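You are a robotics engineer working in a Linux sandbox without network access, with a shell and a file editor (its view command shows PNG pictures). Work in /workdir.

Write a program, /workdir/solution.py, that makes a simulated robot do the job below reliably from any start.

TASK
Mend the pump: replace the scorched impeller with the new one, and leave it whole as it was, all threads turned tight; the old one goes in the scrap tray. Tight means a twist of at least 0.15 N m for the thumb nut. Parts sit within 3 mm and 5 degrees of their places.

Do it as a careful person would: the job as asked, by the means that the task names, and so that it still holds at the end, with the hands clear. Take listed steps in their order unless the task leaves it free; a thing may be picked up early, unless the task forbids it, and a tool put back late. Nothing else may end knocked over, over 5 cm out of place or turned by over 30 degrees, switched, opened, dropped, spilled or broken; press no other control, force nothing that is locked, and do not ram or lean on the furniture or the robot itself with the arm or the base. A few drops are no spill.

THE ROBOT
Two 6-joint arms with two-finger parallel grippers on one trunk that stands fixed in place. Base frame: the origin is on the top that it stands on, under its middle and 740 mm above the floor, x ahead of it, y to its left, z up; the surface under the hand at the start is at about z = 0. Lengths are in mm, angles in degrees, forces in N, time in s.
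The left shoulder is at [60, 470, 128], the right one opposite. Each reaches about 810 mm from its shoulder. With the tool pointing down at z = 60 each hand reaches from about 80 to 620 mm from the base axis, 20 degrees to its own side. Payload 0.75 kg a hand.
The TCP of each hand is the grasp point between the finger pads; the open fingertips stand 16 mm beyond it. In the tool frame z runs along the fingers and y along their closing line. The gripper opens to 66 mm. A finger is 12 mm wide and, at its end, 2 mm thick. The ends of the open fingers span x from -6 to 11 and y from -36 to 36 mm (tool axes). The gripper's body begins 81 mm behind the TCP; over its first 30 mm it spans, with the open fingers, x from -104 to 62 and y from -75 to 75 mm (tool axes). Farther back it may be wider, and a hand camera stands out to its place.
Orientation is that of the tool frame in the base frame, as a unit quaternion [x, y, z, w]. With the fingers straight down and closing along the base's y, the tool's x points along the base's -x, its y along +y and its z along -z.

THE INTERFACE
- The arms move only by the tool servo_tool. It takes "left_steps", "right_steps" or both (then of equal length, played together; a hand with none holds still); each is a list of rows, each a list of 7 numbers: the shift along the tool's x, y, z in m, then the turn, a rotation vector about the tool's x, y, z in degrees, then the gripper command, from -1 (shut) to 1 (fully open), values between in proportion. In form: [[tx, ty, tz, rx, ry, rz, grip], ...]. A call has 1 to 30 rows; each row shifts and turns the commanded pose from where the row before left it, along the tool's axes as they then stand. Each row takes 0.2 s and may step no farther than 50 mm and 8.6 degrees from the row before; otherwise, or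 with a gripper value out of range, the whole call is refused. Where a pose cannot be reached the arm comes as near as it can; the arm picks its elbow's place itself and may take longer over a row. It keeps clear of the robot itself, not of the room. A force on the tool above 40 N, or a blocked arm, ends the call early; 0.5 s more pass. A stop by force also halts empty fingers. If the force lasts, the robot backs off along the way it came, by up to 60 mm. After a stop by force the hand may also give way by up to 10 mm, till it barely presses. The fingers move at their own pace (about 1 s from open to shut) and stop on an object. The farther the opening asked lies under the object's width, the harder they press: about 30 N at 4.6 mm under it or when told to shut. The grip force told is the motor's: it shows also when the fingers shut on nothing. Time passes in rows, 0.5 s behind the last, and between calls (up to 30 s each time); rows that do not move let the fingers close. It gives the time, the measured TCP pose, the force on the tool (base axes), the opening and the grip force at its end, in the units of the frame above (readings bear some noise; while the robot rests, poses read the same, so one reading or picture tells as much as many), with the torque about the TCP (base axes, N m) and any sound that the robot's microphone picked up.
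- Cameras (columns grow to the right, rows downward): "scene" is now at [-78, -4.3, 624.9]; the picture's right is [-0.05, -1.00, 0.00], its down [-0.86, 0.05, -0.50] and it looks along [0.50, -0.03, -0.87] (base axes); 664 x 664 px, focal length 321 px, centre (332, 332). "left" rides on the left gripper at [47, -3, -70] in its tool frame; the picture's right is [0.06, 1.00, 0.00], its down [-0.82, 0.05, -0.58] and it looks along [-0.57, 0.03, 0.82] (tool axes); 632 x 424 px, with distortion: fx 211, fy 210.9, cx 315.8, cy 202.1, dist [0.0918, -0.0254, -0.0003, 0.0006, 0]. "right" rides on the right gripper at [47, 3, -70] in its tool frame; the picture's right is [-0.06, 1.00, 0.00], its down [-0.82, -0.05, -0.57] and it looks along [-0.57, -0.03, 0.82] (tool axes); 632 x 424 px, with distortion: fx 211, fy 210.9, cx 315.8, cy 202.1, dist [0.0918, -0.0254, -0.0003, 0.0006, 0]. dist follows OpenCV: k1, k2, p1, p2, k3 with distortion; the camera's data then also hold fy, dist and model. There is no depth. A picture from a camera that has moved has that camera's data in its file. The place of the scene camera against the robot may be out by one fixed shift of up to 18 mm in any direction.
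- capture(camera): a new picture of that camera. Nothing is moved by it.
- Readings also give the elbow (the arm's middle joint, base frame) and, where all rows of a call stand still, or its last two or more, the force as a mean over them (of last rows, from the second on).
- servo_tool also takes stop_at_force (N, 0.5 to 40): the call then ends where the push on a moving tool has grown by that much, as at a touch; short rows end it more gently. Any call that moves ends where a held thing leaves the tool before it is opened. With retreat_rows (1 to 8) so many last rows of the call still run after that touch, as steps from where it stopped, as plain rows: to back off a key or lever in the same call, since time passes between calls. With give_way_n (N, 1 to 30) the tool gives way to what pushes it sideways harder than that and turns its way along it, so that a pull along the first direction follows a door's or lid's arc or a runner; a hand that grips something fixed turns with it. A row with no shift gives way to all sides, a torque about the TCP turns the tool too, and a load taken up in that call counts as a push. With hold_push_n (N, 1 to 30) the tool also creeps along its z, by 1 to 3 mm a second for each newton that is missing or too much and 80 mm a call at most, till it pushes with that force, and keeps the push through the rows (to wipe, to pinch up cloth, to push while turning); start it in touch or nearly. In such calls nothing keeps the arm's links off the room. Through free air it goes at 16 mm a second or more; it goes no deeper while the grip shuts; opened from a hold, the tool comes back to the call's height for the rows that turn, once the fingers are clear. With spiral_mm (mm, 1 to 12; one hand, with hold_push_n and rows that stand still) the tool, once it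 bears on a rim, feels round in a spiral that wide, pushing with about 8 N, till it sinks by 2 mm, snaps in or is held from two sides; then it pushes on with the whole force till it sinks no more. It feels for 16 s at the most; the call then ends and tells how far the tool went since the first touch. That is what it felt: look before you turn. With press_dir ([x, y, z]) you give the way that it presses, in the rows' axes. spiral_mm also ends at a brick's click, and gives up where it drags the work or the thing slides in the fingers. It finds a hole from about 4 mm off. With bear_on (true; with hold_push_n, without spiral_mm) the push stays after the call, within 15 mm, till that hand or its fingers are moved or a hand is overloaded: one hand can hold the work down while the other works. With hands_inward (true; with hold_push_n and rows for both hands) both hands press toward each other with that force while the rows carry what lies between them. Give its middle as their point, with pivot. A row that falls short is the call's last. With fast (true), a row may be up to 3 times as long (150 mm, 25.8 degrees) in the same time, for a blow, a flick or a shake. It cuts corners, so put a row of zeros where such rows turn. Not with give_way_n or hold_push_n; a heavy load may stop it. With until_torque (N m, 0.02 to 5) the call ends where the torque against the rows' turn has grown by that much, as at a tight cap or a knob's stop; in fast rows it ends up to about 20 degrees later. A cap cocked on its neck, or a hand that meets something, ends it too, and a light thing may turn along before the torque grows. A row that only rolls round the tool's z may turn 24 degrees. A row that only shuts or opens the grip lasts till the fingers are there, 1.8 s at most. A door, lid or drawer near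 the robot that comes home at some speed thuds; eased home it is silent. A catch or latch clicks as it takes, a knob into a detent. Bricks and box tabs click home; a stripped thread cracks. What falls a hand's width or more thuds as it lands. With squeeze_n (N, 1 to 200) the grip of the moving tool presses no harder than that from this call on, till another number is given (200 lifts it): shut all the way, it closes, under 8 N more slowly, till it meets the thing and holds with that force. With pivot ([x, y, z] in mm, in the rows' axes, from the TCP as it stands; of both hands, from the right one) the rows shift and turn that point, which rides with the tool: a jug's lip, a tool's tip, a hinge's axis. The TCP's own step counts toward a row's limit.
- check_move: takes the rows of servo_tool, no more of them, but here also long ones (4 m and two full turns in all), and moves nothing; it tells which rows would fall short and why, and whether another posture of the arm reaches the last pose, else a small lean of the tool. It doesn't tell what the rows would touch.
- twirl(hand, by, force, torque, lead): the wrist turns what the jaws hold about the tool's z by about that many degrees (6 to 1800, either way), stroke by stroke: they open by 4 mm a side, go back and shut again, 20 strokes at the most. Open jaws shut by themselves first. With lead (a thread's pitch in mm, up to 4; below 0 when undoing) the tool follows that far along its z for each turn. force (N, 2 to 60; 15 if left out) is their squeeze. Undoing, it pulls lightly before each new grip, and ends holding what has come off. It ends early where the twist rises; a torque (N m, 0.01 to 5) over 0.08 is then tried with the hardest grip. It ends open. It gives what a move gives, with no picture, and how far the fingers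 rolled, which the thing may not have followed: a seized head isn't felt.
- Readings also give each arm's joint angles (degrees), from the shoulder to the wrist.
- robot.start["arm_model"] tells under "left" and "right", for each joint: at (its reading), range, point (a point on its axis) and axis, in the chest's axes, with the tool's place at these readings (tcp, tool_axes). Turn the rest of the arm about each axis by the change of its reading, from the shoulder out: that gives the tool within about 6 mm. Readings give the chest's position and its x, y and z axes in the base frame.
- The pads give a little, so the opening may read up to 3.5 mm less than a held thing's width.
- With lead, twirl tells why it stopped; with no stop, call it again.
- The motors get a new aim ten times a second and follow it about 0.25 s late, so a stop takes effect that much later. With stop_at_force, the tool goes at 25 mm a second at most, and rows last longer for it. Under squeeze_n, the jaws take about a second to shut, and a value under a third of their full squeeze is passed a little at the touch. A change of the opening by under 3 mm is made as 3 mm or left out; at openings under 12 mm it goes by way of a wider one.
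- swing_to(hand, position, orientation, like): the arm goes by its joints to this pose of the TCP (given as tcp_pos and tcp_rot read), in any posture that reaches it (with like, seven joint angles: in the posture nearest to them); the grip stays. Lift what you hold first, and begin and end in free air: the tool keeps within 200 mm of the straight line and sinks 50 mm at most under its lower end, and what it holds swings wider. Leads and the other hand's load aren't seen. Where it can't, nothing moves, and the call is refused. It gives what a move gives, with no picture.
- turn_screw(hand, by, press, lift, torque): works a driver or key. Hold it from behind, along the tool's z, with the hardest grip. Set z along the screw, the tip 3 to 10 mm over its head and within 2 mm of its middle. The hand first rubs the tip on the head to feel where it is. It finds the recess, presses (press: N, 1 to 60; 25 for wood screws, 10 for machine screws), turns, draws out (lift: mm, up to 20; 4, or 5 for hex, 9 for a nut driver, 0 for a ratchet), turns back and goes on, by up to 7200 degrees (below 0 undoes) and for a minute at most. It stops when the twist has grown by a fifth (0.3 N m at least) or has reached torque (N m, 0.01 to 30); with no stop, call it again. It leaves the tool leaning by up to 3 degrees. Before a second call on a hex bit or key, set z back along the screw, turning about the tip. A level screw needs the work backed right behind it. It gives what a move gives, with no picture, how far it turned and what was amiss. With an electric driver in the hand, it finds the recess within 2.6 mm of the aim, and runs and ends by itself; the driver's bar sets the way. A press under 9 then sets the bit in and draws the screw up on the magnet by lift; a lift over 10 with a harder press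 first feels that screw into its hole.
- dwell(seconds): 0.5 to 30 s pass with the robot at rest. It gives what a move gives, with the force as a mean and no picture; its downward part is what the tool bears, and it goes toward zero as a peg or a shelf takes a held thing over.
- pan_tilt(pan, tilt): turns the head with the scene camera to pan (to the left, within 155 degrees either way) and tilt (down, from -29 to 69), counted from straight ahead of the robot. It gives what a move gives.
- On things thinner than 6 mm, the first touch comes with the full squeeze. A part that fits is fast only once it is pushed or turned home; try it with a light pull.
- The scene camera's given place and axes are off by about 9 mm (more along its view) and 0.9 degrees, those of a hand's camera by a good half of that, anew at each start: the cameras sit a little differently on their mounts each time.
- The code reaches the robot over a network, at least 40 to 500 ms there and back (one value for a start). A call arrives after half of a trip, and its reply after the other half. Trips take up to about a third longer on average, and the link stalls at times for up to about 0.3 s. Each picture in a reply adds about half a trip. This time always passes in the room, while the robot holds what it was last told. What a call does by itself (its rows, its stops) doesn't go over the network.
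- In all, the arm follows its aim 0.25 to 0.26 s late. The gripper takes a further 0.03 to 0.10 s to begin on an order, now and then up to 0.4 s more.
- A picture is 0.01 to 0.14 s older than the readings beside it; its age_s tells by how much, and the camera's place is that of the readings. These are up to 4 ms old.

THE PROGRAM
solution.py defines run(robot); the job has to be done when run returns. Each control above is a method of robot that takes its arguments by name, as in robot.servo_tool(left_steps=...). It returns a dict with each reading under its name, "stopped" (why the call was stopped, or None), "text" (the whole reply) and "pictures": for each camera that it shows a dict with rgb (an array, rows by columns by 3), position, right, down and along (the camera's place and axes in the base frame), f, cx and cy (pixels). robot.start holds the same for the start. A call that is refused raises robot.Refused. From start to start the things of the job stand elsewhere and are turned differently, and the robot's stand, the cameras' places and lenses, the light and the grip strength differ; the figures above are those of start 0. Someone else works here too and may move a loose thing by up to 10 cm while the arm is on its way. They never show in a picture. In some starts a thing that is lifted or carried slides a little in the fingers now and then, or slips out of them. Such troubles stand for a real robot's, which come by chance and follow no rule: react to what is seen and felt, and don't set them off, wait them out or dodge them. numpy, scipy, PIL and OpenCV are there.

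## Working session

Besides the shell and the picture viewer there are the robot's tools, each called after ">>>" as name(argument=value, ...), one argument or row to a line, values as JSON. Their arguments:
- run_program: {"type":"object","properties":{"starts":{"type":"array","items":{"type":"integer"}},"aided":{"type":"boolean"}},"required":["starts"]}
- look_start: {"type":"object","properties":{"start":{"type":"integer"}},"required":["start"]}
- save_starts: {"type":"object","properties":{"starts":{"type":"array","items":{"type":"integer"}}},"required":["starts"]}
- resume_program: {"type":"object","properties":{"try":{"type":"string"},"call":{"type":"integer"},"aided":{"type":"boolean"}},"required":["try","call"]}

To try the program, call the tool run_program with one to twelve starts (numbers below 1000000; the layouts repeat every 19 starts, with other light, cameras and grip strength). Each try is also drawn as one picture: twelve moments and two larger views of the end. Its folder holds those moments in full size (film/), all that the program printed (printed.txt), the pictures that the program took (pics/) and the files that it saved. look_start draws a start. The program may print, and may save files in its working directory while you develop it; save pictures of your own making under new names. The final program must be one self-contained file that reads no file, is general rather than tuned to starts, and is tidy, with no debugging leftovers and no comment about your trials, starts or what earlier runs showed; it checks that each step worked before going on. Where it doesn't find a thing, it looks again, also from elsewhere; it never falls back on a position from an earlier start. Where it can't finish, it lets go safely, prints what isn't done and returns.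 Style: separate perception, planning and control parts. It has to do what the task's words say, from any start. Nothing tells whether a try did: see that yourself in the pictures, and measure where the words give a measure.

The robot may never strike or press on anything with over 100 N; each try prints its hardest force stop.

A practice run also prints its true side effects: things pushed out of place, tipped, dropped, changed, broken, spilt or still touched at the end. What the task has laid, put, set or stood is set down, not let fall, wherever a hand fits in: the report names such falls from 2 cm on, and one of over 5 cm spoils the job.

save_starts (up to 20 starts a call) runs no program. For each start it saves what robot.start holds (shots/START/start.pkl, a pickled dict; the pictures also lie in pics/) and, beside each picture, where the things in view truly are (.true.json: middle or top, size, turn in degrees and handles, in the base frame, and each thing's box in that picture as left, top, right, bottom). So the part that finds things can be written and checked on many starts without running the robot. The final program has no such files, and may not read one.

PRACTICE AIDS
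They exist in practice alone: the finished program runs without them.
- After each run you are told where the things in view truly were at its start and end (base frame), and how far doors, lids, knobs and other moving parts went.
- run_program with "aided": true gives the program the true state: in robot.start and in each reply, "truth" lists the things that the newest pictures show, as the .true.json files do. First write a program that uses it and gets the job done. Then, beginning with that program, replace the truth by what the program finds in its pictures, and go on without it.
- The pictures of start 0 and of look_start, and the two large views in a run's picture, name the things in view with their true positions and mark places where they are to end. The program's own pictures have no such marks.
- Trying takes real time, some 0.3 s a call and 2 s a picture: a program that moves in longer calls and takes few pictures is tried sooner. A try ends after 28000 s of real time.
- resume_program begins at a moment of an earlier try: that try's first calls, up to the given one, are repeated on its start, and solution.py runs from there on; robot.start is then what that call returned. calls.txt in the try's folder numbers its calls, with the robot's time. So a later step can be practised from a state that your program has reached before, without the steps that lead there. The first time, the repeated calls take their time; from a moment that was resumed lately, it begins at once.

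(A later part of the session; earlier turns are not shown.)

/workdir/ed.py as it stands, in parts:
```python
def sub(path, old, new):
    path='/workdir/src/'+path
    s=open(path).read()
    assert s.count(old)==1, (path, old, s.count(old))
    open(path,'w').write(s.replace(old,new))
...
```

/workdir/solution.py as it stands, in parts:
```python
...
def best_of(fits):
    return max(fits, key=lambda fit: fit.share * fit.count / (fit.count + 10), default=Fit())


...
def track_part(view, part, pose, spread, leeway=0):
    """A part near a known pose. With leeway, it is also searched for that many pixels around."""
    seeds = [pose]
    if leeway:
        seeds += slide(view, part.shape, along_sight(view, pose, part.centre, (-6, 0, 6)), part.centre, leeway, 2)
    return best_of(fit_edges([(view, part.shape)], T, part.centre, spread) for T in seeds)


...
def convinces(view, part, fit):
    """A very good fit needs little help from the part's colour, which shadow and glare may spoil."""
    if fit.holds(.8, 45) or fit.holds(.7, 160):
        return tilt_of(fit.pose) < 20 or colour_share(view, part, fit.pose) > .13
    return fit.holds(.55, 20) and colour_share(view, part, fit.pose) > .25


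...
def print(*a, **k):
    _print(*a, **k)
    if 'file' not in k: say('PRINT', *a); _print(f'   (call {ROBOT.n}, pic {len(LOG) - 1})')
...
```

View /workdir/v/a.png

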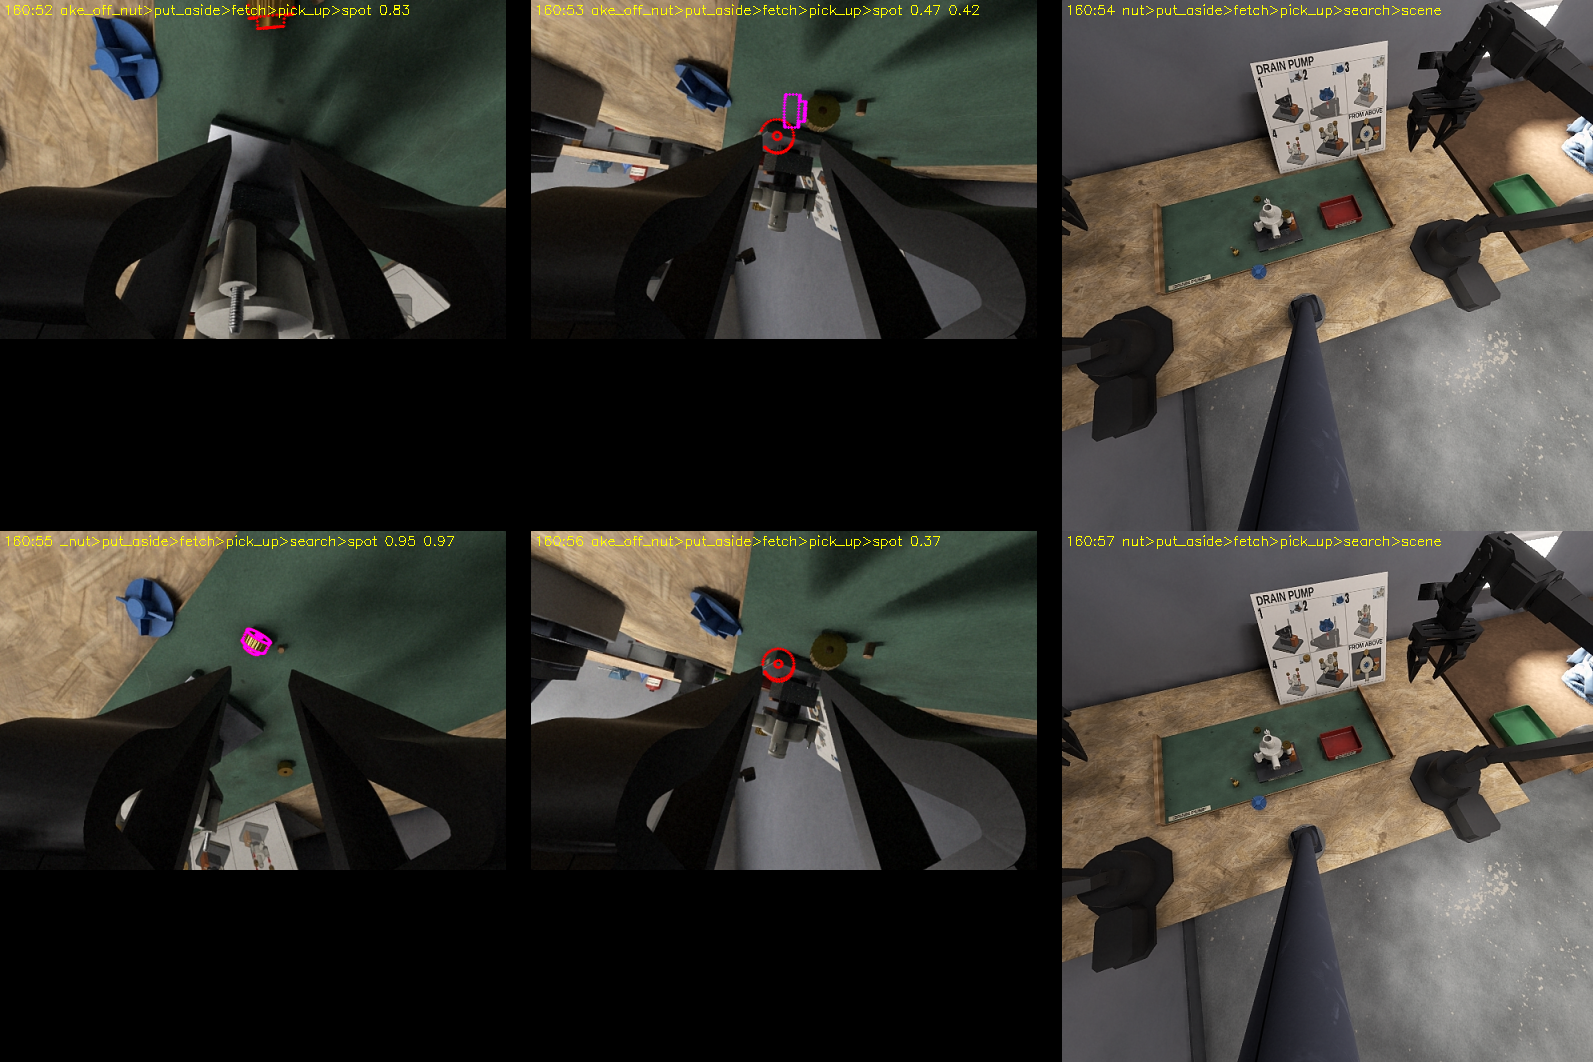

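```bash
cd /workdir && grep -n "leeway" src/*.py && sed -n '/def spot/,/^    def [a-z_]*(self.*$/p' src/6_job.py | head -80
```

```text
src/3_perception.py:261:def track_pump(view, shape, pose, leeway=0):
src/3_perception.py:262:    """The pump near a known pose. With leeway, it is searched for that many pixels around."""
src/3_perception.py:263:    if not leeway:
src/3_perception.py:268:                   for T in slide(view, shape, turns, MOTOR_CENTRE, leeway))
src/3_perception.py:277:def track_part(view, part, pose, spread, leeway=0):
src/3_perception.py:278:    """A part near a known pose. With leeway, it is also searched for that many pixels around."""
src/3_perception.py:280:    if leeway:
src/3_perception.py:281:        seeds += slide(view, part.shape, along_sight(view, pose, part.centre, (-6, 0, 6)), part.centre, leeway, 2)
src/6_job.py:60:            if self.fix(hand, hand.look(), leeway=70):
src/6_job.py:123:    def fix(self, hand, view, unsure=None, leeway=0):
src/6_job.py:126:        fits = [track_pump(view, shape, pump, leeway)]
src/6_job.py:127:        if not leeway and not fits[0].holds(.6, 40):
src/6_job.py:135:    def see_pump(self, hand, unsure=None, leeway=0):
src/6_job.py:137:        if not self.fix(hand, view, unsure, leeway):
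src/6_job.py:150:                fit = best_of([fit, *(track_part(view, part, T, (6, 6, 15, 15), leeway=20) for T in seeds)])
src/6_job.py:184:            tracked = track_part(view, part, thing.pose, (6, 6, 8, 8), leeway=30)
src/6_job.py:261:        self.see_pump(hand, leeway=40)
src/6_job.py:293:            fit = track_part(view, part, thing.pose, (4, 4, 4, 5), leeway=10)
src/6_job.py:376:        self.see_pump(hand, leeway=40)
src/6_job.py:671:        fit = track_part(view, TRAY, upright(tray.pose), (15, 4, .5, 6), leeway=40)
    def spot(self, hand, thing, hint=None):
        """Looks for a loose thing from where the hand is: by its colour, at its last place and at the hinted one.

        Notes its pose if it is found.
        """
        view, part = self.see_load(hand) if hand.load else hand.look(), thing.part
        if apart(hand.pose, self.world.pump) < 70:
            self.fix(hand, view)
        seen = view.hidden.copy()
        places = self.candidates(view, thing)[:5]
        view.hidden = seen
        for guess in (thing.pose, hint):
            if guess is not None and all(apart(place, guess) > 15 for place in places):
                places.append(part.stood(guess))
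        best = tracked = Fit()
        if thing.pose is not None and (tilt_of(thing.pose) > FALLEN or not view.looks_down_on(thing.pose)):
            tracked = track_part(view, part, thing.pose, (6, 6, 8, 8), leeway=30)
        found = (find_part(view, part, place) for place in places if view.looks_down_on(place))
        for fit in itertools.chain(found, [tracked]):
            fit = best_of([fit, tracked])
            if convinces(view, part, fit) and self.world.may_lie(view, thing, fit.pose):
                best = best_of([best, fit])
                if best.holds(.8):
                    break
        if best.count:
            thing.pose = best.pose
        return best.count > 0

    def search(self, thing):
```

```bash
cd /workdir && sed -n 225,300p src/3_perception.py && sed -n 195,260p src/6_job.py
```

```text
            places.append(at(*middle, level, yaw))
    return places


def find_mat(view):
    """The pose and the half sizes of the green mat; its x axis points away from the robot."""
    contours = cv2.findContours(view.mask('green'), cv2.RETR_EXTERNAL, cv2.CHAIN_APPROX_NONE)[0]
    if not contours:
        return None
    rim = view.on_level(max(contours, key=cv2.contourArea)[:, 0], MAT_Z)
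    middle, size, yaw = cv2.minAreaRect(rim[:, :2].astype(np.float32))
    quarters = round(yaw / 90)
    half = np.roll(size, quarters) / 2
    return (at(*middle, MAT_Z, yaw - 90 * quarters), half) if half.min() > 100 else None


def find_pump(view, shape, is_on_mat):
    """The whole pump in a picture from afar, found by its white housing."""
    fits = []
    for place in colour_places(view, HOUSING):
        top = view.on_level(view.project(apply(place, HOUSING.centre)), HOUSING_SEAT[2, 3] + HOUSING.middle)[0]
        if is_on_mat(top):
            turns = [T for yaw in range(0, 360, 10)
                     for T in along_sight(view, at(*top[:2], 0, yaw), MOTOR_CENTRE, (-25, 0, 25))]
            fits += [fit_edges([(view, shape)], T, MOTOR_CENTRE, (20, 20, 1, 10), (3, 3, 2, 2, 1.5))
                     for T in slide(view, shape, turns, MOTOR_CENTRE, 12, keep=12)]
    return best_of(fits)


def find_pump_near(view, shape, pose):
    """The pump, whole or not, in a picture from afar, up to two hands' widths from a pose."""
    turns = [pose @ at(x, y, 0, yaw) for x in (-60, 60) for y in (-60, 60) for yaw in range(-48, 49, 8)]
    return best_of(fit_edges([(view, shape)], T, MOTOR_CENTRE, (10, 10, 1, 10), (3, 2, 1.5))
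                   for T in slide(view, shape, [pose, *turns], MOTOR_CENTRE, 40, keep=10))


def track_pump(view, shape, pose, leeway=0):
    """The pump near a known pose. With leeway, it is searched for that many pixels around."""
    if not leeway:
        return fit_edges([(view, shape)], pose, MOTOR_CENTRE, (3, 3, .8, 1.5), (6, 4, 2, 1.5))
    turns = [T @ at(yaw=yaw) for T in along_sight(view, pose, MOTOR_CENTRE, range(-24, 25, 8))
             for yaw in (-9, -4.5, 0, 4.5, 9)]
    return best_of(fit_edges([(view, shape)], T, MOTOR_CENTRE, (30, 30, 10, 20), (6, 4, 2, 1.5))
                   for T in slide(view, shape, turns, MOTOR_CENTRE, leeway))


def rightly_turned(view, shape, pose):
    """From afar the pump looks much the same after a third of a turn. Gives the turn that fits a close view best."""
    fit = best_of(track_pump(view, shape, pose @ at(yaw=yaw), 30) for yaw in (0, 120, -120))
    return at(*pose[:3, 3], yaw_of(fit.pose)) if fit.holds(.5, 30) else pose


def track_part(view, part, pose, spread, leeway=0):
    """A part near a known pose. With leeway, it is also searched for that many pixels around."""
    seeds = [pose]
    if leeway:
        seeds += slide(view, part.shape, along_sight(view, pose, part.centre, (-6, 0, 6)), part.centre, leeway, 2)
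    return best_of(fit_edges([(view, part.shape)], T, part.centre, spread) for T in seeds)


def levelled(view, part, fit):
    """The fit made upright, unless the part clearly leans."""
    if fit.count and tilt_of(fit.pose) < part.plumb:
        return track_part(view, part, part.stood(fit.pose), (5, 5, .3, 5))
    return fit


def fallen_poses(view, part, place):
    """The ways in which the part may lie after a fall, on the level of the place and in the line of sight to it."""
    pixel, poses = view.project(apply(place, part.centre)), []
    for (tilt, spin), yaw in itertools.product(part.falls, range(0, 360, 15)):
        T = part.laid(at(yaw=yaw) @ pitched(tilt) @ at(yaw=spin), place[2, 3])
        middle = apply(T, part.centre)
        poses.append(shifted(T, view.on_level(pixel, middle[2])[0] - middle))
    return poses


    def search(self, thing):
        """Finds a thing that is not where it was: by the scene camera, then from above."""
        world = self.world
        for hand in self.hands:
            if not hand.load:
                self.rest(hand)
        last = world.pump if thing.pose is None else thing.pose
        grid = [world.mat @ at(x, y) for x in (-160, -50, 60, 170) for y in range(-300, 301, 150)]
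        grid += [world.pump @ seat for seat in NUT_SEATS]
        places = self.candidates(self.scene(), thing)[:4] + sorted([last, *grid], key=lambda T: apart(T, last))
        for place in places:
            hand = next((h for h in self.hands if h.load), None) or max(self.hands, key=lambda h: ease(h, [place]))
            self.engage(hand)
            height = MAT_Z + thing.part.height + 55 + thing.part.radius
            views = [at(*place[:2, 3]) @ tool_at(height, yaw) for yaw in range(0, 360, 45)]
            blocks = world.blocks(hand.load)
            views = [raised(T, max(0, lift_needed(apply(T, hand_points(hand)), blocks))) for T in views]
            best = pick_pose(hand, world, views, hand_points(hand), [], 0)
            if best is not None:
                self.travel(hand, views[best])
                if self.spot(hand, thing, place):
                    return
        raise Trouble(f'the {thing.part.name} is not found')

    # ---- taking and putting

    def close_in(self, hand, thing, grip, watch):
        """Brings the open fingers round the thing; watch() looks and updates what is known.

        A loose thing yields to the fingers, so there the looks may disagree by more, the more of them it takes.
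        """
        part = thing.part
        for back, tolerance in ((min(part.height - part.hold + 6, 30), ROUGH), (0, FINE)):
            def goal():
                return self.world.pose_of(thing) @ backed(grip, back)

            hand.move(goal(), step=4)
            snags = 0
            for looks in itertools.count():
                hand.settle(goal(), tolerance)
                snags += hand.blocked
                if hand.blocked or not back:
                    hand.relax()
                watch()
                slack = 2 + looks if thing.seat is None and not snags else 2
                if within(offset(hand.pose, goal()), slack * np.array(tolerance)):
                    break
                if snags > 1 or looks > 3:
                    raise Mishap(f'the fingers do not get round the {part.name}')

    @staticmethod
    def shut_on(hand, thing, squeeze=Hand.FULL_SQUEEZE):
        hand.grip(0, squeeze)
        if all(abs(hand.gap - gap) > 3 for gap in thing.part.gaps):
            raise Mishap(f'the fingers shut to {hand.gap} mm on the {thing.part.name}')

    def carry(self, hand, thing, tool):
        """Notes that the thing is in the fingers, which gripped it at this pose of the tool."""
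        hand.load, hand.hold = thing, inv(tool) @ self.world.pose_of(thing)
        thing.seat = thing.pose = None

    def reach_on_pump(self, hand, thing, grip):
        self.engage(hand)
        hand.grip(thing.part.opening)
        self.travel(hand, raised(self.world.pose_of(thing) @ grip, hover_lift(thing.part)))
```

```bash
cd /workdir && sed -n '/^def convinces/,/^def /p' src/3_perception.py && sed -n '/def may_lie/,/^    def /p' src/5_planning.py && sed -n '/^class Fit/,/^def /p' src/3_perception.py; cat mk.sh
```

```text
def convinces(view, part, fit):
    """A very good fit needs little help from the part's colour, which shadow and glare may spoil."""
    if fit.holds(.8, 45) or fit.holds(.7, 160):
        return tilt_of(fit.pose) < 20 or colour_share(view, part, fit.pose) > .13
    return fit.holds(.55, 20) and colour_share(view, part, fit.pose) > .25


def clutter(view):
    def may_lie(self, view, thing, pose):
        """Whether what the view shows at this pose can be the thing: it is neither in the bench nor in a wall."""
        hull = apply(pose, thing.part.hull)
        return (hull[:, 2].min() > -15 and clearance(hull, self.walls) > -10
                and not self.twin_in_sight(view, thing, pose))

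    def twin_in_sight(self, view, thing, pose):
class Fit(NamedTuple):
    pose: np.ndarray = None
    share: float = 0    # of the model's edge points that lie on edges of the picture
    count: int = 0

    def holds(self, share, count=12):
        return self.share >= share and self.count >= count


def best_of(fits):
#!/bin/bash
# mk.sh [extra files]: prog.py is the bare program, solution.py the program plus extras
cat /workdir/src/[1-9]_*.py > /workdir/prog.py
cat /workdir/prog.py "$@" > /workdir/solution.py
```

```bash
cd /workdir && python - <<'E'
from ed import sub
sub('6_job.py', """            tracked = track_part(view, part, thing.pose, (6, 6, 8, 8), leeway=30)
""", """            for leeway in (30, 60):
                if not convinces(view, part, tracked):
                    tracked = best_of([tracked, track_part(view, part, thing.pose, (6, 6, 8, 8), leeway)])
""")
E
./mk.sh && awk 'length>120{print FILENAME": "FNR}' solution.py; python -c "import solution; print('ok')"; python -m pyflakes solution.py; wc -l solution.py; grep -n "print(" solution.py; grep -n -i "open(\|truth\|pickle\|debug" solution.py; cp solution.py final_b.py
```

```text
ok
2204 solution.py
1953:                print(f'{mishap}; trying again')
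1963:                    print(second)
2191:                print(f'The {hand.side} hand is not clear: {trouble}.')
2201:        print('The pump is mended.')
2203:        print(f'Giving up: {trouble}. Not done: {"; ".join(step[0] for step in steps)}.')
python3.13: No module named pyflakes
```

>>> run_program(
  starts=[169,170,171,172,173,174,175,176,177,178,179,180],
)

```text
start 169: the program ran to its end; ended at 1331 s after 892 calls; force stops 0; side effects: none; picture: runs/075_start169/film.png
truly, at the start (base frame, mm): pump housing middle [273.0, 20.0, 113.0], turned -90.0 degrees; new impeller middle [280.0, 200.0, 20.0], turned 152.0 degrees; thumb nut middle [327.0, 20.0, 118.0], turned -90.0 degrees; thumb nut middle [259.0, 63.0, 118.0], turned -90.0 degrees; thumb nut middle [259.0, -24.0, 118.0], turned -90.0 degrees; pump scrap top [281.0, -195.0, 15.0], turned -90.0 degrees; pump motor middle [280.0, 20.0, 67.0], turned -90.0 degrees; scrap tray middle [281.0, -195.0, 25.0], turned -90.0 degrees; pump job board middle [341.0, 20.0, 17.0], turned -90.0 degrees; pump leaflet middle [613.0, -238.0, 133.0], turned -91.0 degrees
truly, at the end (base frame, mm): pump housing middle [275.0, 18.0, 113.0], turned -91.0 degrees; new impeller middle [280.0, 18.0, 98.0], turned 90.0 degrees; thumb nut middle [328.0, 18.0, 118.0], turned 32.0 degrees; thumb nut middle [260.0, 62.0, 118.0], turned -170.0 degrees; thumb nut middle [260.0, -25.0, 118.0], turned -149.0 degrees; scorched impeller middle [284.0, -190.0, 24.0], turned -88.0 degrees; pump scrap top [281.0, -196.0, 15.0], turned -90.0 degrees; scrap tray middle [281.0, -196.0, 25.0], turned -90.0 degrees; pump leaflet middle [613.0, -238.0, 133.0], turned -91.0 degrees; pump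 motor middle [281.0, 18.0, 67.0], turned -91.0 degrees; pump job board middle [341.0, 19.0, 17.0], turned -90.0 degrees
The pump is mended.

start 170: the program ran to its end; ended at 1384 s after 900 calls; force stops 0; side effects: none; picture: runs/075_start170/film.png
truly, at the start (base frame, mm): pump housing middle [273.0, 20.0, 113.0], turned -90.0 degrees; new impeller middle [178.0, 132.0, 18.0], turned -4.0 degrees; thumb nut middle [327.0, 20.0, 118.0], turned -90.0 degrees; thumb nut middle [259.0, 64.0, 118.0], turned -90.0 degrees; thumb nut middle [259.0, -23.0, 118.0], turned -90.0 degrees; pump scrap top [281.0, -195.0, 15.0], turned -90.0 degrees; scrap tray middle [281.0, -195.0, 25.0], turned -90.0 degrees; pump motor middle [280.0, 20.0, 67.0], turned -90.0 degrees; pump job board middle [341.0, 20.0, 17.0], turned -90.0 degrees; pump leaflet middle [611.0, -250.0, 133.0], turned -90.0 degrees
truly, at the end (base frame, mm): pump housing middle [274.0, 19.0, 113.0], turned -90.0 degrees; new impeller middle [280.0, 19.0, 98.0], turned 0.0 degrees; thumb nut middle [328.0, 19.0, 118.0], turned -141.0 degrees; thumb nut middle [260.0, 63.0, 118.0], turned 179.0 degrees; thumb nut middle [260.0, -24.0, 118.0], turned 43.0 degrees; scorched impeller middle [283.0, -191.0, 24.0], turned -89.0 degrees; pump scrap top [281.0, -195.0, 15.0], turned -90.0 degrees; scrap tray middle [281.0, -195.0, 25.0], turned -90.0 degrees; pump leaflet middle [611.0, -250.0, 133.0], turned -90.0 degrees; pump motor middle [281.0, 19.0, 67.0], turned -90.0 degrees
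The pump is mended.

start 171: the program ran to its end; ended at 1352 s after 922 calls; force stops 0; side effects: none; picture: runs/075_start171/film.png
truly, at the start (base frame, mm): pump housing middle [273.0, 20.0, 113.0], turned -90.0 degrees; new impeller middle [230.0, 237.0, 20.0], turned 24.0 degrees; thumb nut middle [327.0, 20.0, 118.0], turned -90.0 degrees; thumb nut middle [259.0, 63.0, 118.0], turned -90.0 degrees; thumb nut middle [259.0, -24.0, 118.0], turned -90.0 degrees; scorched impeller middle [279.0, 20.0, 98.0], turned -90.0 degrees; pump scrap top [281.0, -195.0, 15.0], turned -90.0 degrees; pump motor middle [280.0, 20.0, 67.0], turned -90.0 degrees; pump job board middle [341.0, 20.0, 17.0], turned -90.0 degrees; scrap tray middle [281.0, -195.0, 25.0], turned -90.0 degrees; pump leaflet middle [611.0, -250.0, 133.0], turned -90.0 degrees
truly, at the end (base frame, mm): pump housing middle [273.0, 19.0, 113.0], turned -91.0 degrees; new impeller middle [279.0, 19.0, 98.0], turned 0.0 degrees; thumb nut middle [327.0, 19.0, 118.0], turned 156.0 degrees; thumb nut middle [259.0, 63.0, 118.0], turned 179.0 degrees; thumb nut middle [258.0, -24.0, 118.0], turned -7.0 degrees; scorched impeller middle [281.0, -193.0, 24.0], turned -90.0 degrees; pump scrap top [281.0, -196.0, 15.0], turned -90.0 degrees; scrap tray middle [281.0, -196.0, 25.0], turned -90.0 degrees; pump leaflet middle [611.0, -250.0, 133.0], turned -90.0 degrees; pump motor middle [280.0, 19.0, 67.0], turned -91.0 degrees
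the thumb nut is no longer between the fingers; trying again
The pump is mended.

start 172: the program ran to its end; ended at 1259 s after 880 calls; force stops 0; side effects: none; picture: runs/075_start172/film.png
truly, at the start (base frame, mm): pump housing middle [273.0, -80.0, 113.0], turned -90.0 degrees; new impeller middle [203.0, 127.0, 20.0], turned 154.0 degrees; thumb nut middle [327.0, -80.0, 118.0], turned -90.0 degrees; thumb nut middle [259.0, -36.0, 118.0], turned -90.0 degrees; thumb nut middle [259.0, -123.0, 118.0], turned -90.0 degrees; pump scrap top [281.0, -295.0, 15.0], turned -90.0 degrees; pump leaflet middle [616.0, -415.0, 133.0], turned -90.0 degrees; pump motor middle [280.0, -80.0, 67.0], turned -90.0 degrees; pump job board middle [341.0, -80.0, 17.0], turned -90.0 degrees; scrap tray middle [281.0, -295.0, 25.0], turned -90.0 degrees
truly, at the end (base frame, mm): pump housing middle [274.0, -80.0, 113.0], turned -90.0 degrees; new impeller middle [279.0, -80.0, 98.0], turned 180.0 degrees; thumb nut middle [327.0, -80.0, 118.0], turned -112.0 degrees; thumb nut middle [259.0, -36.0, 118.0], turned 95.0 degrees; thumb nut middle [259.0, -123.0, 118.0], turned -100.0 degrees; scorched impeller middle [283.0, -294.0, 24.0], turned -90.0 degrees; pump scrap top [281.0, -295.0, 15.0], turned -90.0 degrees; scrap tray middle [281.0, -295.0, 25.0], turned -90.0 degrees; pump motor middle [280.0, -80.0, 67.0], turned -90.0 degrees; pump leaflet middle [616.0, -415.0, 133.0], turned -90.0 degrees; pump job board middle [341.0, -80.0, 17.0], turned -90.0 degrees
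The pump is mended.

start 173: the program ran to its end; ended at 812 s after 485 calls; force stops 0; side effects: pump motor was pushed out of place; picture: runs/075_start173/film.png
truly, at the start (base frame, mm): pump housing middle [273.0, -130.0, 113.0], turned -90.0 degrees; new impeller middle [191.0, 83.0, 20.0], turned 159.0 degrees; thumb nut middle [327.0, -130.0, 118.0], turned -90.0 degrees; thumb nut middle [259.0, -86.0, 118.0], turned -90.0 degrees; thumb nut middle [259.0, -173.0, 118.0], turned -90.0 degrees; pump scrap top [281.0, -345.0, 15.0], turned -90.0 degrees; scrap tray middle [281.0, -345.0, 25.0], turned -90.0 degrees; pump motor middle [280.0, -130.0, 67.0], turned -90.0 degrees; pump job board middle [341.0, -130.0, 17.0], turned -90.0 degrees; pump leaflet middle [611.0, -400.0, 133.0], turned -90.0 degrees
truly, at the end (base frame, mm): pump housing middle [400.0, -229.0, 39.0], turned -120.0 degrees; new impeller middle [191.0, 83.0, 20.0], turned 159.0 degrees; thumb nut middle [388.0, -23.0, 18.0], turned 173.0 degrees; thumb nut middle [425.0, -93.0, 18.0], turned 139.0 degrees; thumb nut middle [327.0, 18.0, 18.0], turned -177.0 degrees; scorched impeller middle [252.0, -176.0, 99.0], turned -84.0 degrees; pump scrap top [281.0, -345.0, 15.0], turned -90.0 degrees; scrap tray middle [281.0, -345.0, 25.0], turned -90.0 degrees; pump motor middle [252.0, -176.0, 67.0], turned -88.0 degrees; pump leaflet middle [611.0, -400.0, 133.0], turned -90.0 degrees; pump job board middle [341.0, -130.0, 17.0], turned -90.0 degrees
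the scorched impeller does not come off; trying again
the scorched impeller does not come off; trying again
the scorched impeller does not come off; trying again
the scorched impeller does not come off; trying again
the scorched impeller does not come off; trying again
the scorched impeller does not come off; trying again
the scorched impeller does not come off; trying again
the scorched impeller does not come off; trying again
the scorched impeller does not come off; trying again
Giving up: the scorched impeller does not come off. Not done: put the scorched impeller in the tray; fit the new impeller; put the housing back; tighten nut 1; tighten nut 2; tighten nut 3; check the pump.

start 174: the program ran to its end; ended at 1208 s after 822 calls; force stops 0; side effects: none; picture: runs/075_start174/film.png
truly, at the start (base frame, mm): pump housing middle [273.0, -130.0, 113.0], turned -90.0 degrees; new impeller middle [158.0, -56.0, 13.0], turned -51.0 degrees; thumb nut middle [327.0, -130.0, 118.0], turned -90.0 degrees; thumb nut middle [259.0, -87.0, 118.0], turned -90.0 degrees; thumb nut middle [259.0, -174.0, 118.0], turned -90.0 degrees; pump scrap top [281.0, -345.0, 15.0], turned -90.0 degrees; scrap tray middle [281.0, -345.0, 25.0], turned -90.0 degrees; pump motor middle [280.0, -130.0, 67.0], turned -90.0 degrees; pump job board middle [341.0, -130.0, 17.0], turned -90.0 degrees; pump leaflet middle [611.0, -400.0, 133.0], turned -90.0 degrees
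truly, at the end (base frame, mm): pump housing middle [273.0, -129.0, 113.0], turned -90.0 degrees; thumb nut middle [327.0, -129.0, 118.0], turned 164.0 degrees; thumb nut middle [259.0, -86.0, 118.0], turned -62.0 degrees; thumb nut middle [259.0, -173.0, 118.0], turned 137.0 degrees; scorched impeller middle [282.0, -346.0, 24.0], turned -89.0 degrees; pump scrap top [281.0, -345.0, 15.0], turned -90.0 degrees; scrap tray middle [281.0, -345.0, 25.0], turned -90.0 degrees; pump motor middle [280.0, -130.0, 67.0], turned -90.0 degrees; pump job board middle [341.0, -130.0, 17.0], turned -90.0 degrees; pump leaflet middle [611.0, -400.0, 133.0], turned -90.0 degrees
The pump is mended.

start 175: the program ran to its end; ended at 1281 s after 935 calls; force stops 0; side effects: none; picture: runs/075_start175/film.png
truly, at the start (base frame, mm): pump housing middle [273.0, 20.0, 113.0], turned -90.0 degrees; new impeller middle [166.0, 72.0, 14.0], turned -67.0 degrees; thumb nut middle [327.0, 20.0, 118.0], turned -90.0 degrees; thumb nut middle [259.0, 63.0, 118.0], turned -90.0 degrees; thumb nut middle [259.0, -24.0, 118.0], turned -90.0 degrees; pump scrap top [281.0, -195.0, 15.0], turned -90.0 degrees; pump motor middle [280.0, 20.0, 67.0], turned -90.0 degrees; scrap tray middle [281.0, -195.0, 25.0], turned -90.0 degrees; pump job board middle [341.0, 20.0, 17.0], turned -90.0 degrees; pump leaflet middle [611.0, -250.0, 133.0], turned -90.0 degrees
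truly, at the end (base frame, mm): pump housing middle [273.0, 19.0, 113.0], turned -88.0 degrees; new impeller middle [279.0, 19.0, 98.0], turned -88.0 degrees; thumb nut middle [327.0, 21.0, 118.0], turned -136.0 degrees; thumb nut middle [257.0, 62.0, 118.0], turned 175.0 degrees; thumb nut middle [260.0, -25.0, 118.0], turned 175.0 degrees; scorched impeller middle [280.0, -195.0, 24.0], turned -89.0 degrees; pump scrap top [281.0, -195.0, 15.0], turned -90.0 degrees; scrap tray middle [281.0, -195.0, 25.0], turned -90.0 degrees; pump leaflet middle [611.0, -250.0, 133.0], turned -90.0 degrees; pump motor middle [280.0, 19.0, 67.0], turned -88.0 degrees
The pump is mended.

start 176: the program ran to its end; ended at 1245 s after 867 calls; force stops 0; side effects: none; picture: runs/075_start176/film.png
truly, at the start (base frame, mm): pump housing middle [273.0, 20.0, 113.0], turned -90.0 degrees; new impeller middle [246.0, 152.0, 20.0], turned -61.0 degrees; thumb nut middle [327.0, 20.0, 118.0], turned -90.0 degrees; thumb nut middle [259.0, 64.0, 118.0], turned -90.0 degrees; thumb nut middle [259.0, -23.0, 118.0], turned -90.0 degrees; pump scrap top [281.0, -195.0, 15.0], turned -90.0 degrees; pump motor middle [280.0, 20.0, 67.0], turned -90.0 degrees; scrap tray middle [281.0, -195.0, 25.0], turned -90.0 degrees; pump job board middle [341.0, 20.0, 17.0], turned -90.0 degrees; pump leaflet middle [617.0, -271.0, 133.0], turned -89.0 degrees
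truly, at the end (base frame, mm): pump housing middle [275.0, 19.0, 113.0], turned -90.0 degrees; new impeller middle [280.0, 20.0, 98.0], turned -89.0 degrees; thumb nut middle [328.0, 20.0, 118.0], turned -165.0 degrees; thumb nut middle [260.0, 63.0, 118.0], turned -7.0 degrees; thumb nut middle [260.0, -24.0, 118.0], turned -151.0 degrees; scorched impeller middle [282.0, -197.0, 24.0], turned -90.0 degrees; pump scrap top [281.0, -195.0, 15.0], turned -90.0 degrees; scrap tray middle [281.0, -195.0, 25.0], turned -90.0 degrees; pump leaflet middle [617.0, -271.0, 133.0], turned -89.0 degrees; pump motor middle [281.0, 20.0, 67.0], turned -90.0 degrees
The pump is mended.

start 177: the program ran to its end; ended at 1365 s after 808 calls; force stops 0; side effects: none; picture: runs/075_start177/film.png
truly, at the start (base frame, mm): pump housing middle [273.0, -130.0, 113.0], turned -90.0 degrees; new impeller middle [231.0, 47.0, 20.0], turned 16.0 degrees; thumb nut middle [327.0, -130.0, 118.0], turned -90.0 degrees; thumb nut middle [259.0, -87.0, 118.0], turned -90.0 degrees; thumb nut middle [259.0, -174.0, 118.0], turned -90.0 degrees; pump scrap top [281.0, -345.0, 15.0], turned -90.0 degrees; scrap tray middle [281.0, -345.0, 25.0], turned -90.0 degrees; pump leaflet middle [617.0, -405.0, 133.0], turned -90.0 degrees; pump motor middle [280.0, -130.0, 67.0], turned -90.0 degrees; pump job board middle [341.0, -130.0, 17.0], turned -90.0 degrees
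truly, at the end (base frame, mm): pump housing middle [273.0, -131.0, 113.0], turned -89.0 degrees; thumb nut middle [326.0, -130.0, 118.0], turned -158.0 degrees; thumb nut middle [257.0, -87.0, 118.0], turned -48.0 degrees; thumb nut middle [259.0, -174.0, 118.0], turned 147.0 degrees; scorched impeller middle [286.0, -345.0, 24.0], turned -91.0 degrees; pump scrap top [281.0, -345.0, 15.0], turned -90.0 degrees; scrap tray middle [281.0, -345.0, 25.0], turned -90.0 degrees; pump motor middle [279.0, -131.0, 67.0], turned -89.0 degrees; pump job board middle [341.0, -130.0, 17.0], turned -90.0 degrees; pump leaflet middle [617.0, -405.0, 133.0], turned -90.0 degrees
The pump is mended.

start 178: the program ran to its end; ended at 1395 s after 857 calls; force stops 0; side effects: none; picture: runs/075_start178/film.png
truly, at the start (base frame, mm): pump housing middle [273.0, 20.0, 113.0], turned -90.0 degrees; new impeller middle [240.0, 134.0, 20.0], turned -136.0 degrees; thumb nut middle [327.0, 20.0, 118.0], turned -90.0 degrees; thumb nut middle [259.0, 63.0, 118.0], turned -90.0 degrees; thumb nut middle [259.0, -24.0, 118.0], turned -90.0 degrees; pump scrap top [281.0, -195.0, 15.0], turned -90.0 degrees; pump motor middle [280.0, 20.0, 67.0], turned -90.0 degrees; scrap tray middle [281.0, -195.0, 25.0], turned -90.0 degrees; pump job board middle [341.0, 20.0, 17.0], turned -90.0 degrees; pump leaflet middle [613.0, -257.0, 133.0], turned -90.0 degrees
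truly, at the end (base frame, mm): pump housing middle [274.0, 19.0, 113.0], turned -90.0 degrees; new impeller middle [280.0, 20.0, 98.0], turned 179.0 degrees; thumb nut middle [328.0, 20.0, 118.0], turned 14.0 degrees; thumb nut middle [260.0, 63.0, 118.0], turned 112.0 degrees; thumb nut middle [259.0, -24.0, 118.0], turned 15.0 degrees; scorched impeller middle [284.0, -191.0, 24.0], turned -91.0 degrees; pump scrap top [281.0, -195.0, 15.0], turned -90.0 degrees; scrap tray middle [281.0, -195.0, 25.0], turned -90.0 degrees; pump leaflet middle [613.0, -257.0, 133.0], turned -90.0 degrees; pump motor middle [280.0, 20.0, 67.0], turned -90.0 degrees
The pump is mended.

start 179: the program ran to its end; ended at 1238 s after 896 calls; force stops 0; side effects: none; picture: runs/075_start179/film.png
truly, at the start (base frame, mm): pump housing middle [273.0, 20.0, 113.0], turned -90.0 degrees; new impeller middle [164.0, 106.0, 14.0], turned -151.0 degrees; thumb nut middle [327.0, 20.0, 118.0], turned -90.0 degrees; thumb nut middle [259.0, 63.0, 118.0], turned -90.0 degrees; thumb nut middle [259.0, -24.0, 118.0], turned -90.0 degrees; scorched impeller middle [279.0, 20.0, 98.0], turned -90.0 degrees; pump scrap top [281.0, -195.0, 15.0], turned -90.0 degrees; scrap tray middle [281.0, -195.0, 25.0], turned -90.0 degrees; pump motor middle [280.0, 20.0, 67.0], turned -90.0 degrees; pump job board middle [341.0, 20.0, 17.0], turned -90.0 degrees; pump leaflet middle [617.0, -256.0, 133.0], turned -91.0 degrees
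truly, at the end (base frame, mm): pump housing middle [275.0, 19.0, 113.0], turned -90.0 degrees; thumb nut middle [328.0, 20.0, 118.0], turned -167.0 degrees; thumb nut middle [260.0, 62.0, 118.0], turned 151.0 degrees; thumb nut middle [261.0, -25.0, 118.0], turned -159.0 degrees; scorched impeller middle [277.0, -197.0, 24.0], turned -91.0 degrees; pump scrap top [278.0, -196.0, 15.0], turned -90.0 degrees; scrap tray middle [278.0, -196.0, 25.0], turned -90.0 degrees; pump leaflet middle [617.0, -256.0, 133.0], turned -91.0 degrees; pump motor middle [281.0, 19.0, 67.0], turned -89.0 degrees
the fingers do not get round the new impeller; trying again
The pump is mended.

start 180: the program ran to its end; ended at 1297 s after 837 calls; force stops 0; side effects: none; picture: runs/075_start180/film.png
truly, at the start (base frame, mm): pump housing middle [273.0, 20.0, 113.0], turned -90.0 degrees; new impeller middle [170.0, -21.0, 15.0], turned -164.0 degrees; thumb nut middle [327.0, 20.0, 118.0], turned -90.0 degrees; thumb nut middle [259.0, 63.0, 118.0], turned -90.0 degrees; thumb nut middle [259.0, -24.0, 118.0], turned -90.0 degrees; scorched impeller middle [279.0, 20.0, 98.0], turned -90.0 degrees; pump scrap top [281.0, -195.0, 15.0], turned -90.0 degrees; scrap tray middle [281.0, -195.0, 25.0], turned -90.0 degrees; pump motor middle [280.0, 20.0, 67.0], turned -90.0 degrees; pump job board middle [341.0, 20.0, 17.0], turned -90.0 degrees; pump leaflet middle [618.0, -232.0, 133.0], turned -89.0 degrees
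truly, at the end (base frame, mm): pump housing middle [273.0, 20.0, 113.0], turned -91.0 degrees; thumb nut middle [327.0, 20.0, 118.0], turned -158.0 degrees; thumb nut middle [259.0, 64.0, 118.0], turned 156.0 degrees; thumb nut middle [258.0, -23.0, 118.0], turned 26.0 degrees; scorched impeller middle [280.0, -195.0, 24.0], turned -92.0 degrees; pump scrap top [281.0, -195.0, 15.0], turned -90.0 degrees; scrap tray middle [281.0, -195.0, 25.0], turned -90.0 degrees; pump leaflet middle [618.0, -232.0, 133.0], turned -89.0 degrees; pump motor middle [280.0, 21.0, 67.0], turned -90.0 degrees
The pump is mended.
```

```bash
cd /workdir && cmp solution.py final_b.py && ls runs/075_start173 runs/075_start173/pics | head -30; wc -l runs/075_start173/calls.txt
```

```text
runs/075_start173:
calls.txt
film
film.png
pics
printed.txt
solution.py

runs/075_start173/pics:
000_left.json
000_left.png
000_right.json
000_right.png
000_scene.json
000_scene.png
003_scene.json
003_scene.png
005_right.json
005_right.png
008_right.json
008_right.png
010_right.json
010_right.png
013_right.json
013_right.png
014_right.json
014_right.png
018_right.json
018_right.png
021_right.json
485 runs/075_start173/calls.txt
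```

View /workdir/runs/075_start173/film.png

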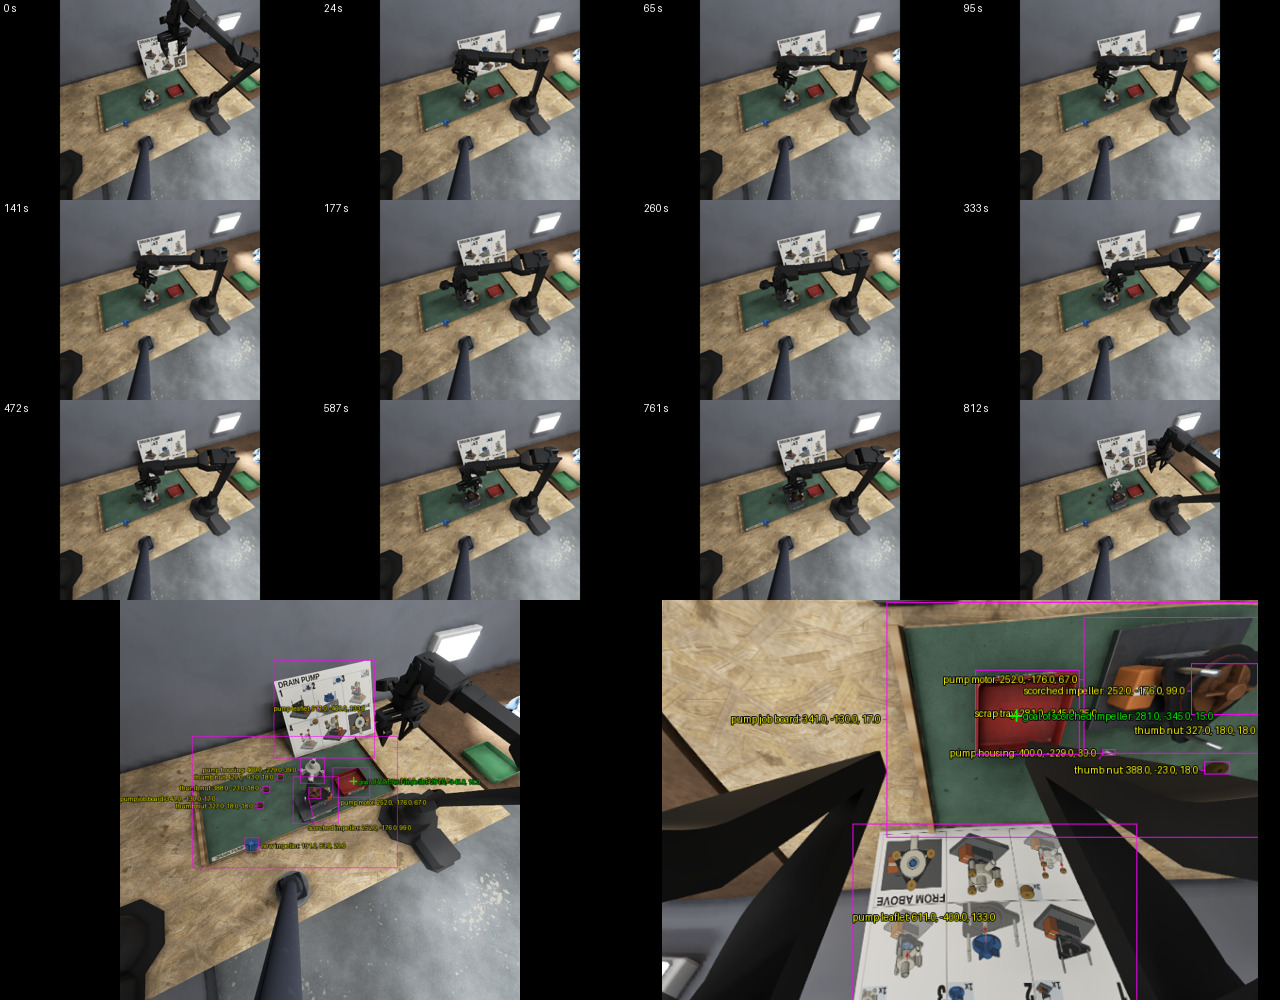

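```bash
cd /workdir && sed -n '/does not come off/,+0p' solution.py && grep -n -B32 "does not come off" solution.py | cut -c1-130 | tail -70; python - <<'E'
import glob, cv2, numpy as np
rows=[]
for s in (174,177,179,180):
    ps=sorted(p for p in glob.glob(f'runs/075_start{s}/pics/*.png') if 'scene' not in p)
    # last picture before the housing goes back is unknown: show the last three hand pictures
    ims=[cv2.resize(cv2.imread(p),(420,282)) for p in (ps[int(len(ps)*.52)],ps[int(len(ps)*.58)],ps[-2],ps[-1])]
    for im in ims: cv2.putText(im,str(s),(5,20),0,.7,(0,255,255),2)
    rows.append(np.hstack(ims))
cv2.imwrite('v/final_check.png',np.vstack(rows))
E
```

```text
                raise Trouble('a nut does not come off')
            raise Mishap(f'the {thing.part.name} does not come off')
1999-        goal = self.world.pose_of(nut) @ grip
2000-        if abs(offset(hand.pose, goal)[5]) > 5:
2001-            hand.move(goal)
2002-        if not within(offset(hand.pose, goal), (1.3, 1.8, 2, 5)):
2003-            hand.settle(goal, (.8, 1.2, 1.2, 2))
2004-            hand.relax()
2005-        return height
2006-
2007-    @staticmethod
2008-    def stroke(way, rate=24):
2009-        """The rows of one stroke on a nut and those of the way back with open fingers."""
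2010-        ahead = [(0, 0)] + [(way * rate, 0)] * (STROKE // rate) + [(0, 0)]
2011-        back = [(0, NUT.opening)] + [(-way * 24, NUT.opening)] * (STROKE // 24) + [(0, NUT.opening)]
2012-        return ahead, back
2013-
2014-    def take_off_nut(self, nut):
2015-        """Undoes the nut till it rises no more, lifts it off and parks it."""
2016-        hand = self.worker
2017-        if nut.seat is not None:
2018-            grip = self.nut_grip(hand, nut.seat, -1)
2019-            self.reach_nut(hand, nut, grip)
2020-            heights = []
2021-            for _ in range(30):
2022-                hand.roll(2 * sum(self.stroke(-1), []))
2023-                heights.append(self.stay_over(hand, nut, grip))
2024-                if len(heights) > 2 and heights[-1] < heights[-3] + .3:
2025-                    hand.settle(self.world.pose_of(nut) @ grip, FINE)
2026-                    self.shut_on(hand, nut)
2027-                    if self.draw_off(hand, nut, SNAG):
2028-                        break
2029-                    heights.clear()
2030-            else:
2031:                raise Trouble('a nut does not come off')
--
2059-            if tight:
2060-                break
2061-        else:
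2062-            raise Trouble('a nut does not run down its thread')
2063-        if self.watch_nut(hand, nut) > 1.5:
2064-            raise Trouble('a nut binds over its seat')
2065-        hand.move(raised(hand.pose, hover_lift(NUT)), step=5)
2066-
2067-    @staticmethod
2068-    def tighten(hand, twist):
2069-        for _ in range(12):
2070-            hand.roll([(3, 0)])
2071-            if hand.twist > twist:
2072-                return True
2073-        return False
2074-
2075-    # ---- housing
2076-
2077-    def take_off_housing(self):
2078-        housing = self.world.housing
2079-        if housing.seat is not None:
2080-            self.take_from_pump(self.worker, housing, HEAVY)
2081-        self.put_aside(housing)
2082-
2083-    def take_from_pump(self, hand, thing, limit):
2084-        grip = plan_grip(hand, self.world, thing)
2085-        if grip is None:
2086-            raise Trouble(f'the {thing.part.name} is out of reach')
2087-        self.reach_on_pump(hand, thing, grip)
2088-        self.close_in(hand, thing, grip, lambda: self.see_pump(hand))
2089-        self.shut_on(hand, thing)
2090-        if not self.draw_off(hand, thing, limit):
2091:            raise Mishap(f'the {thing.part.name} does not come off')
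```

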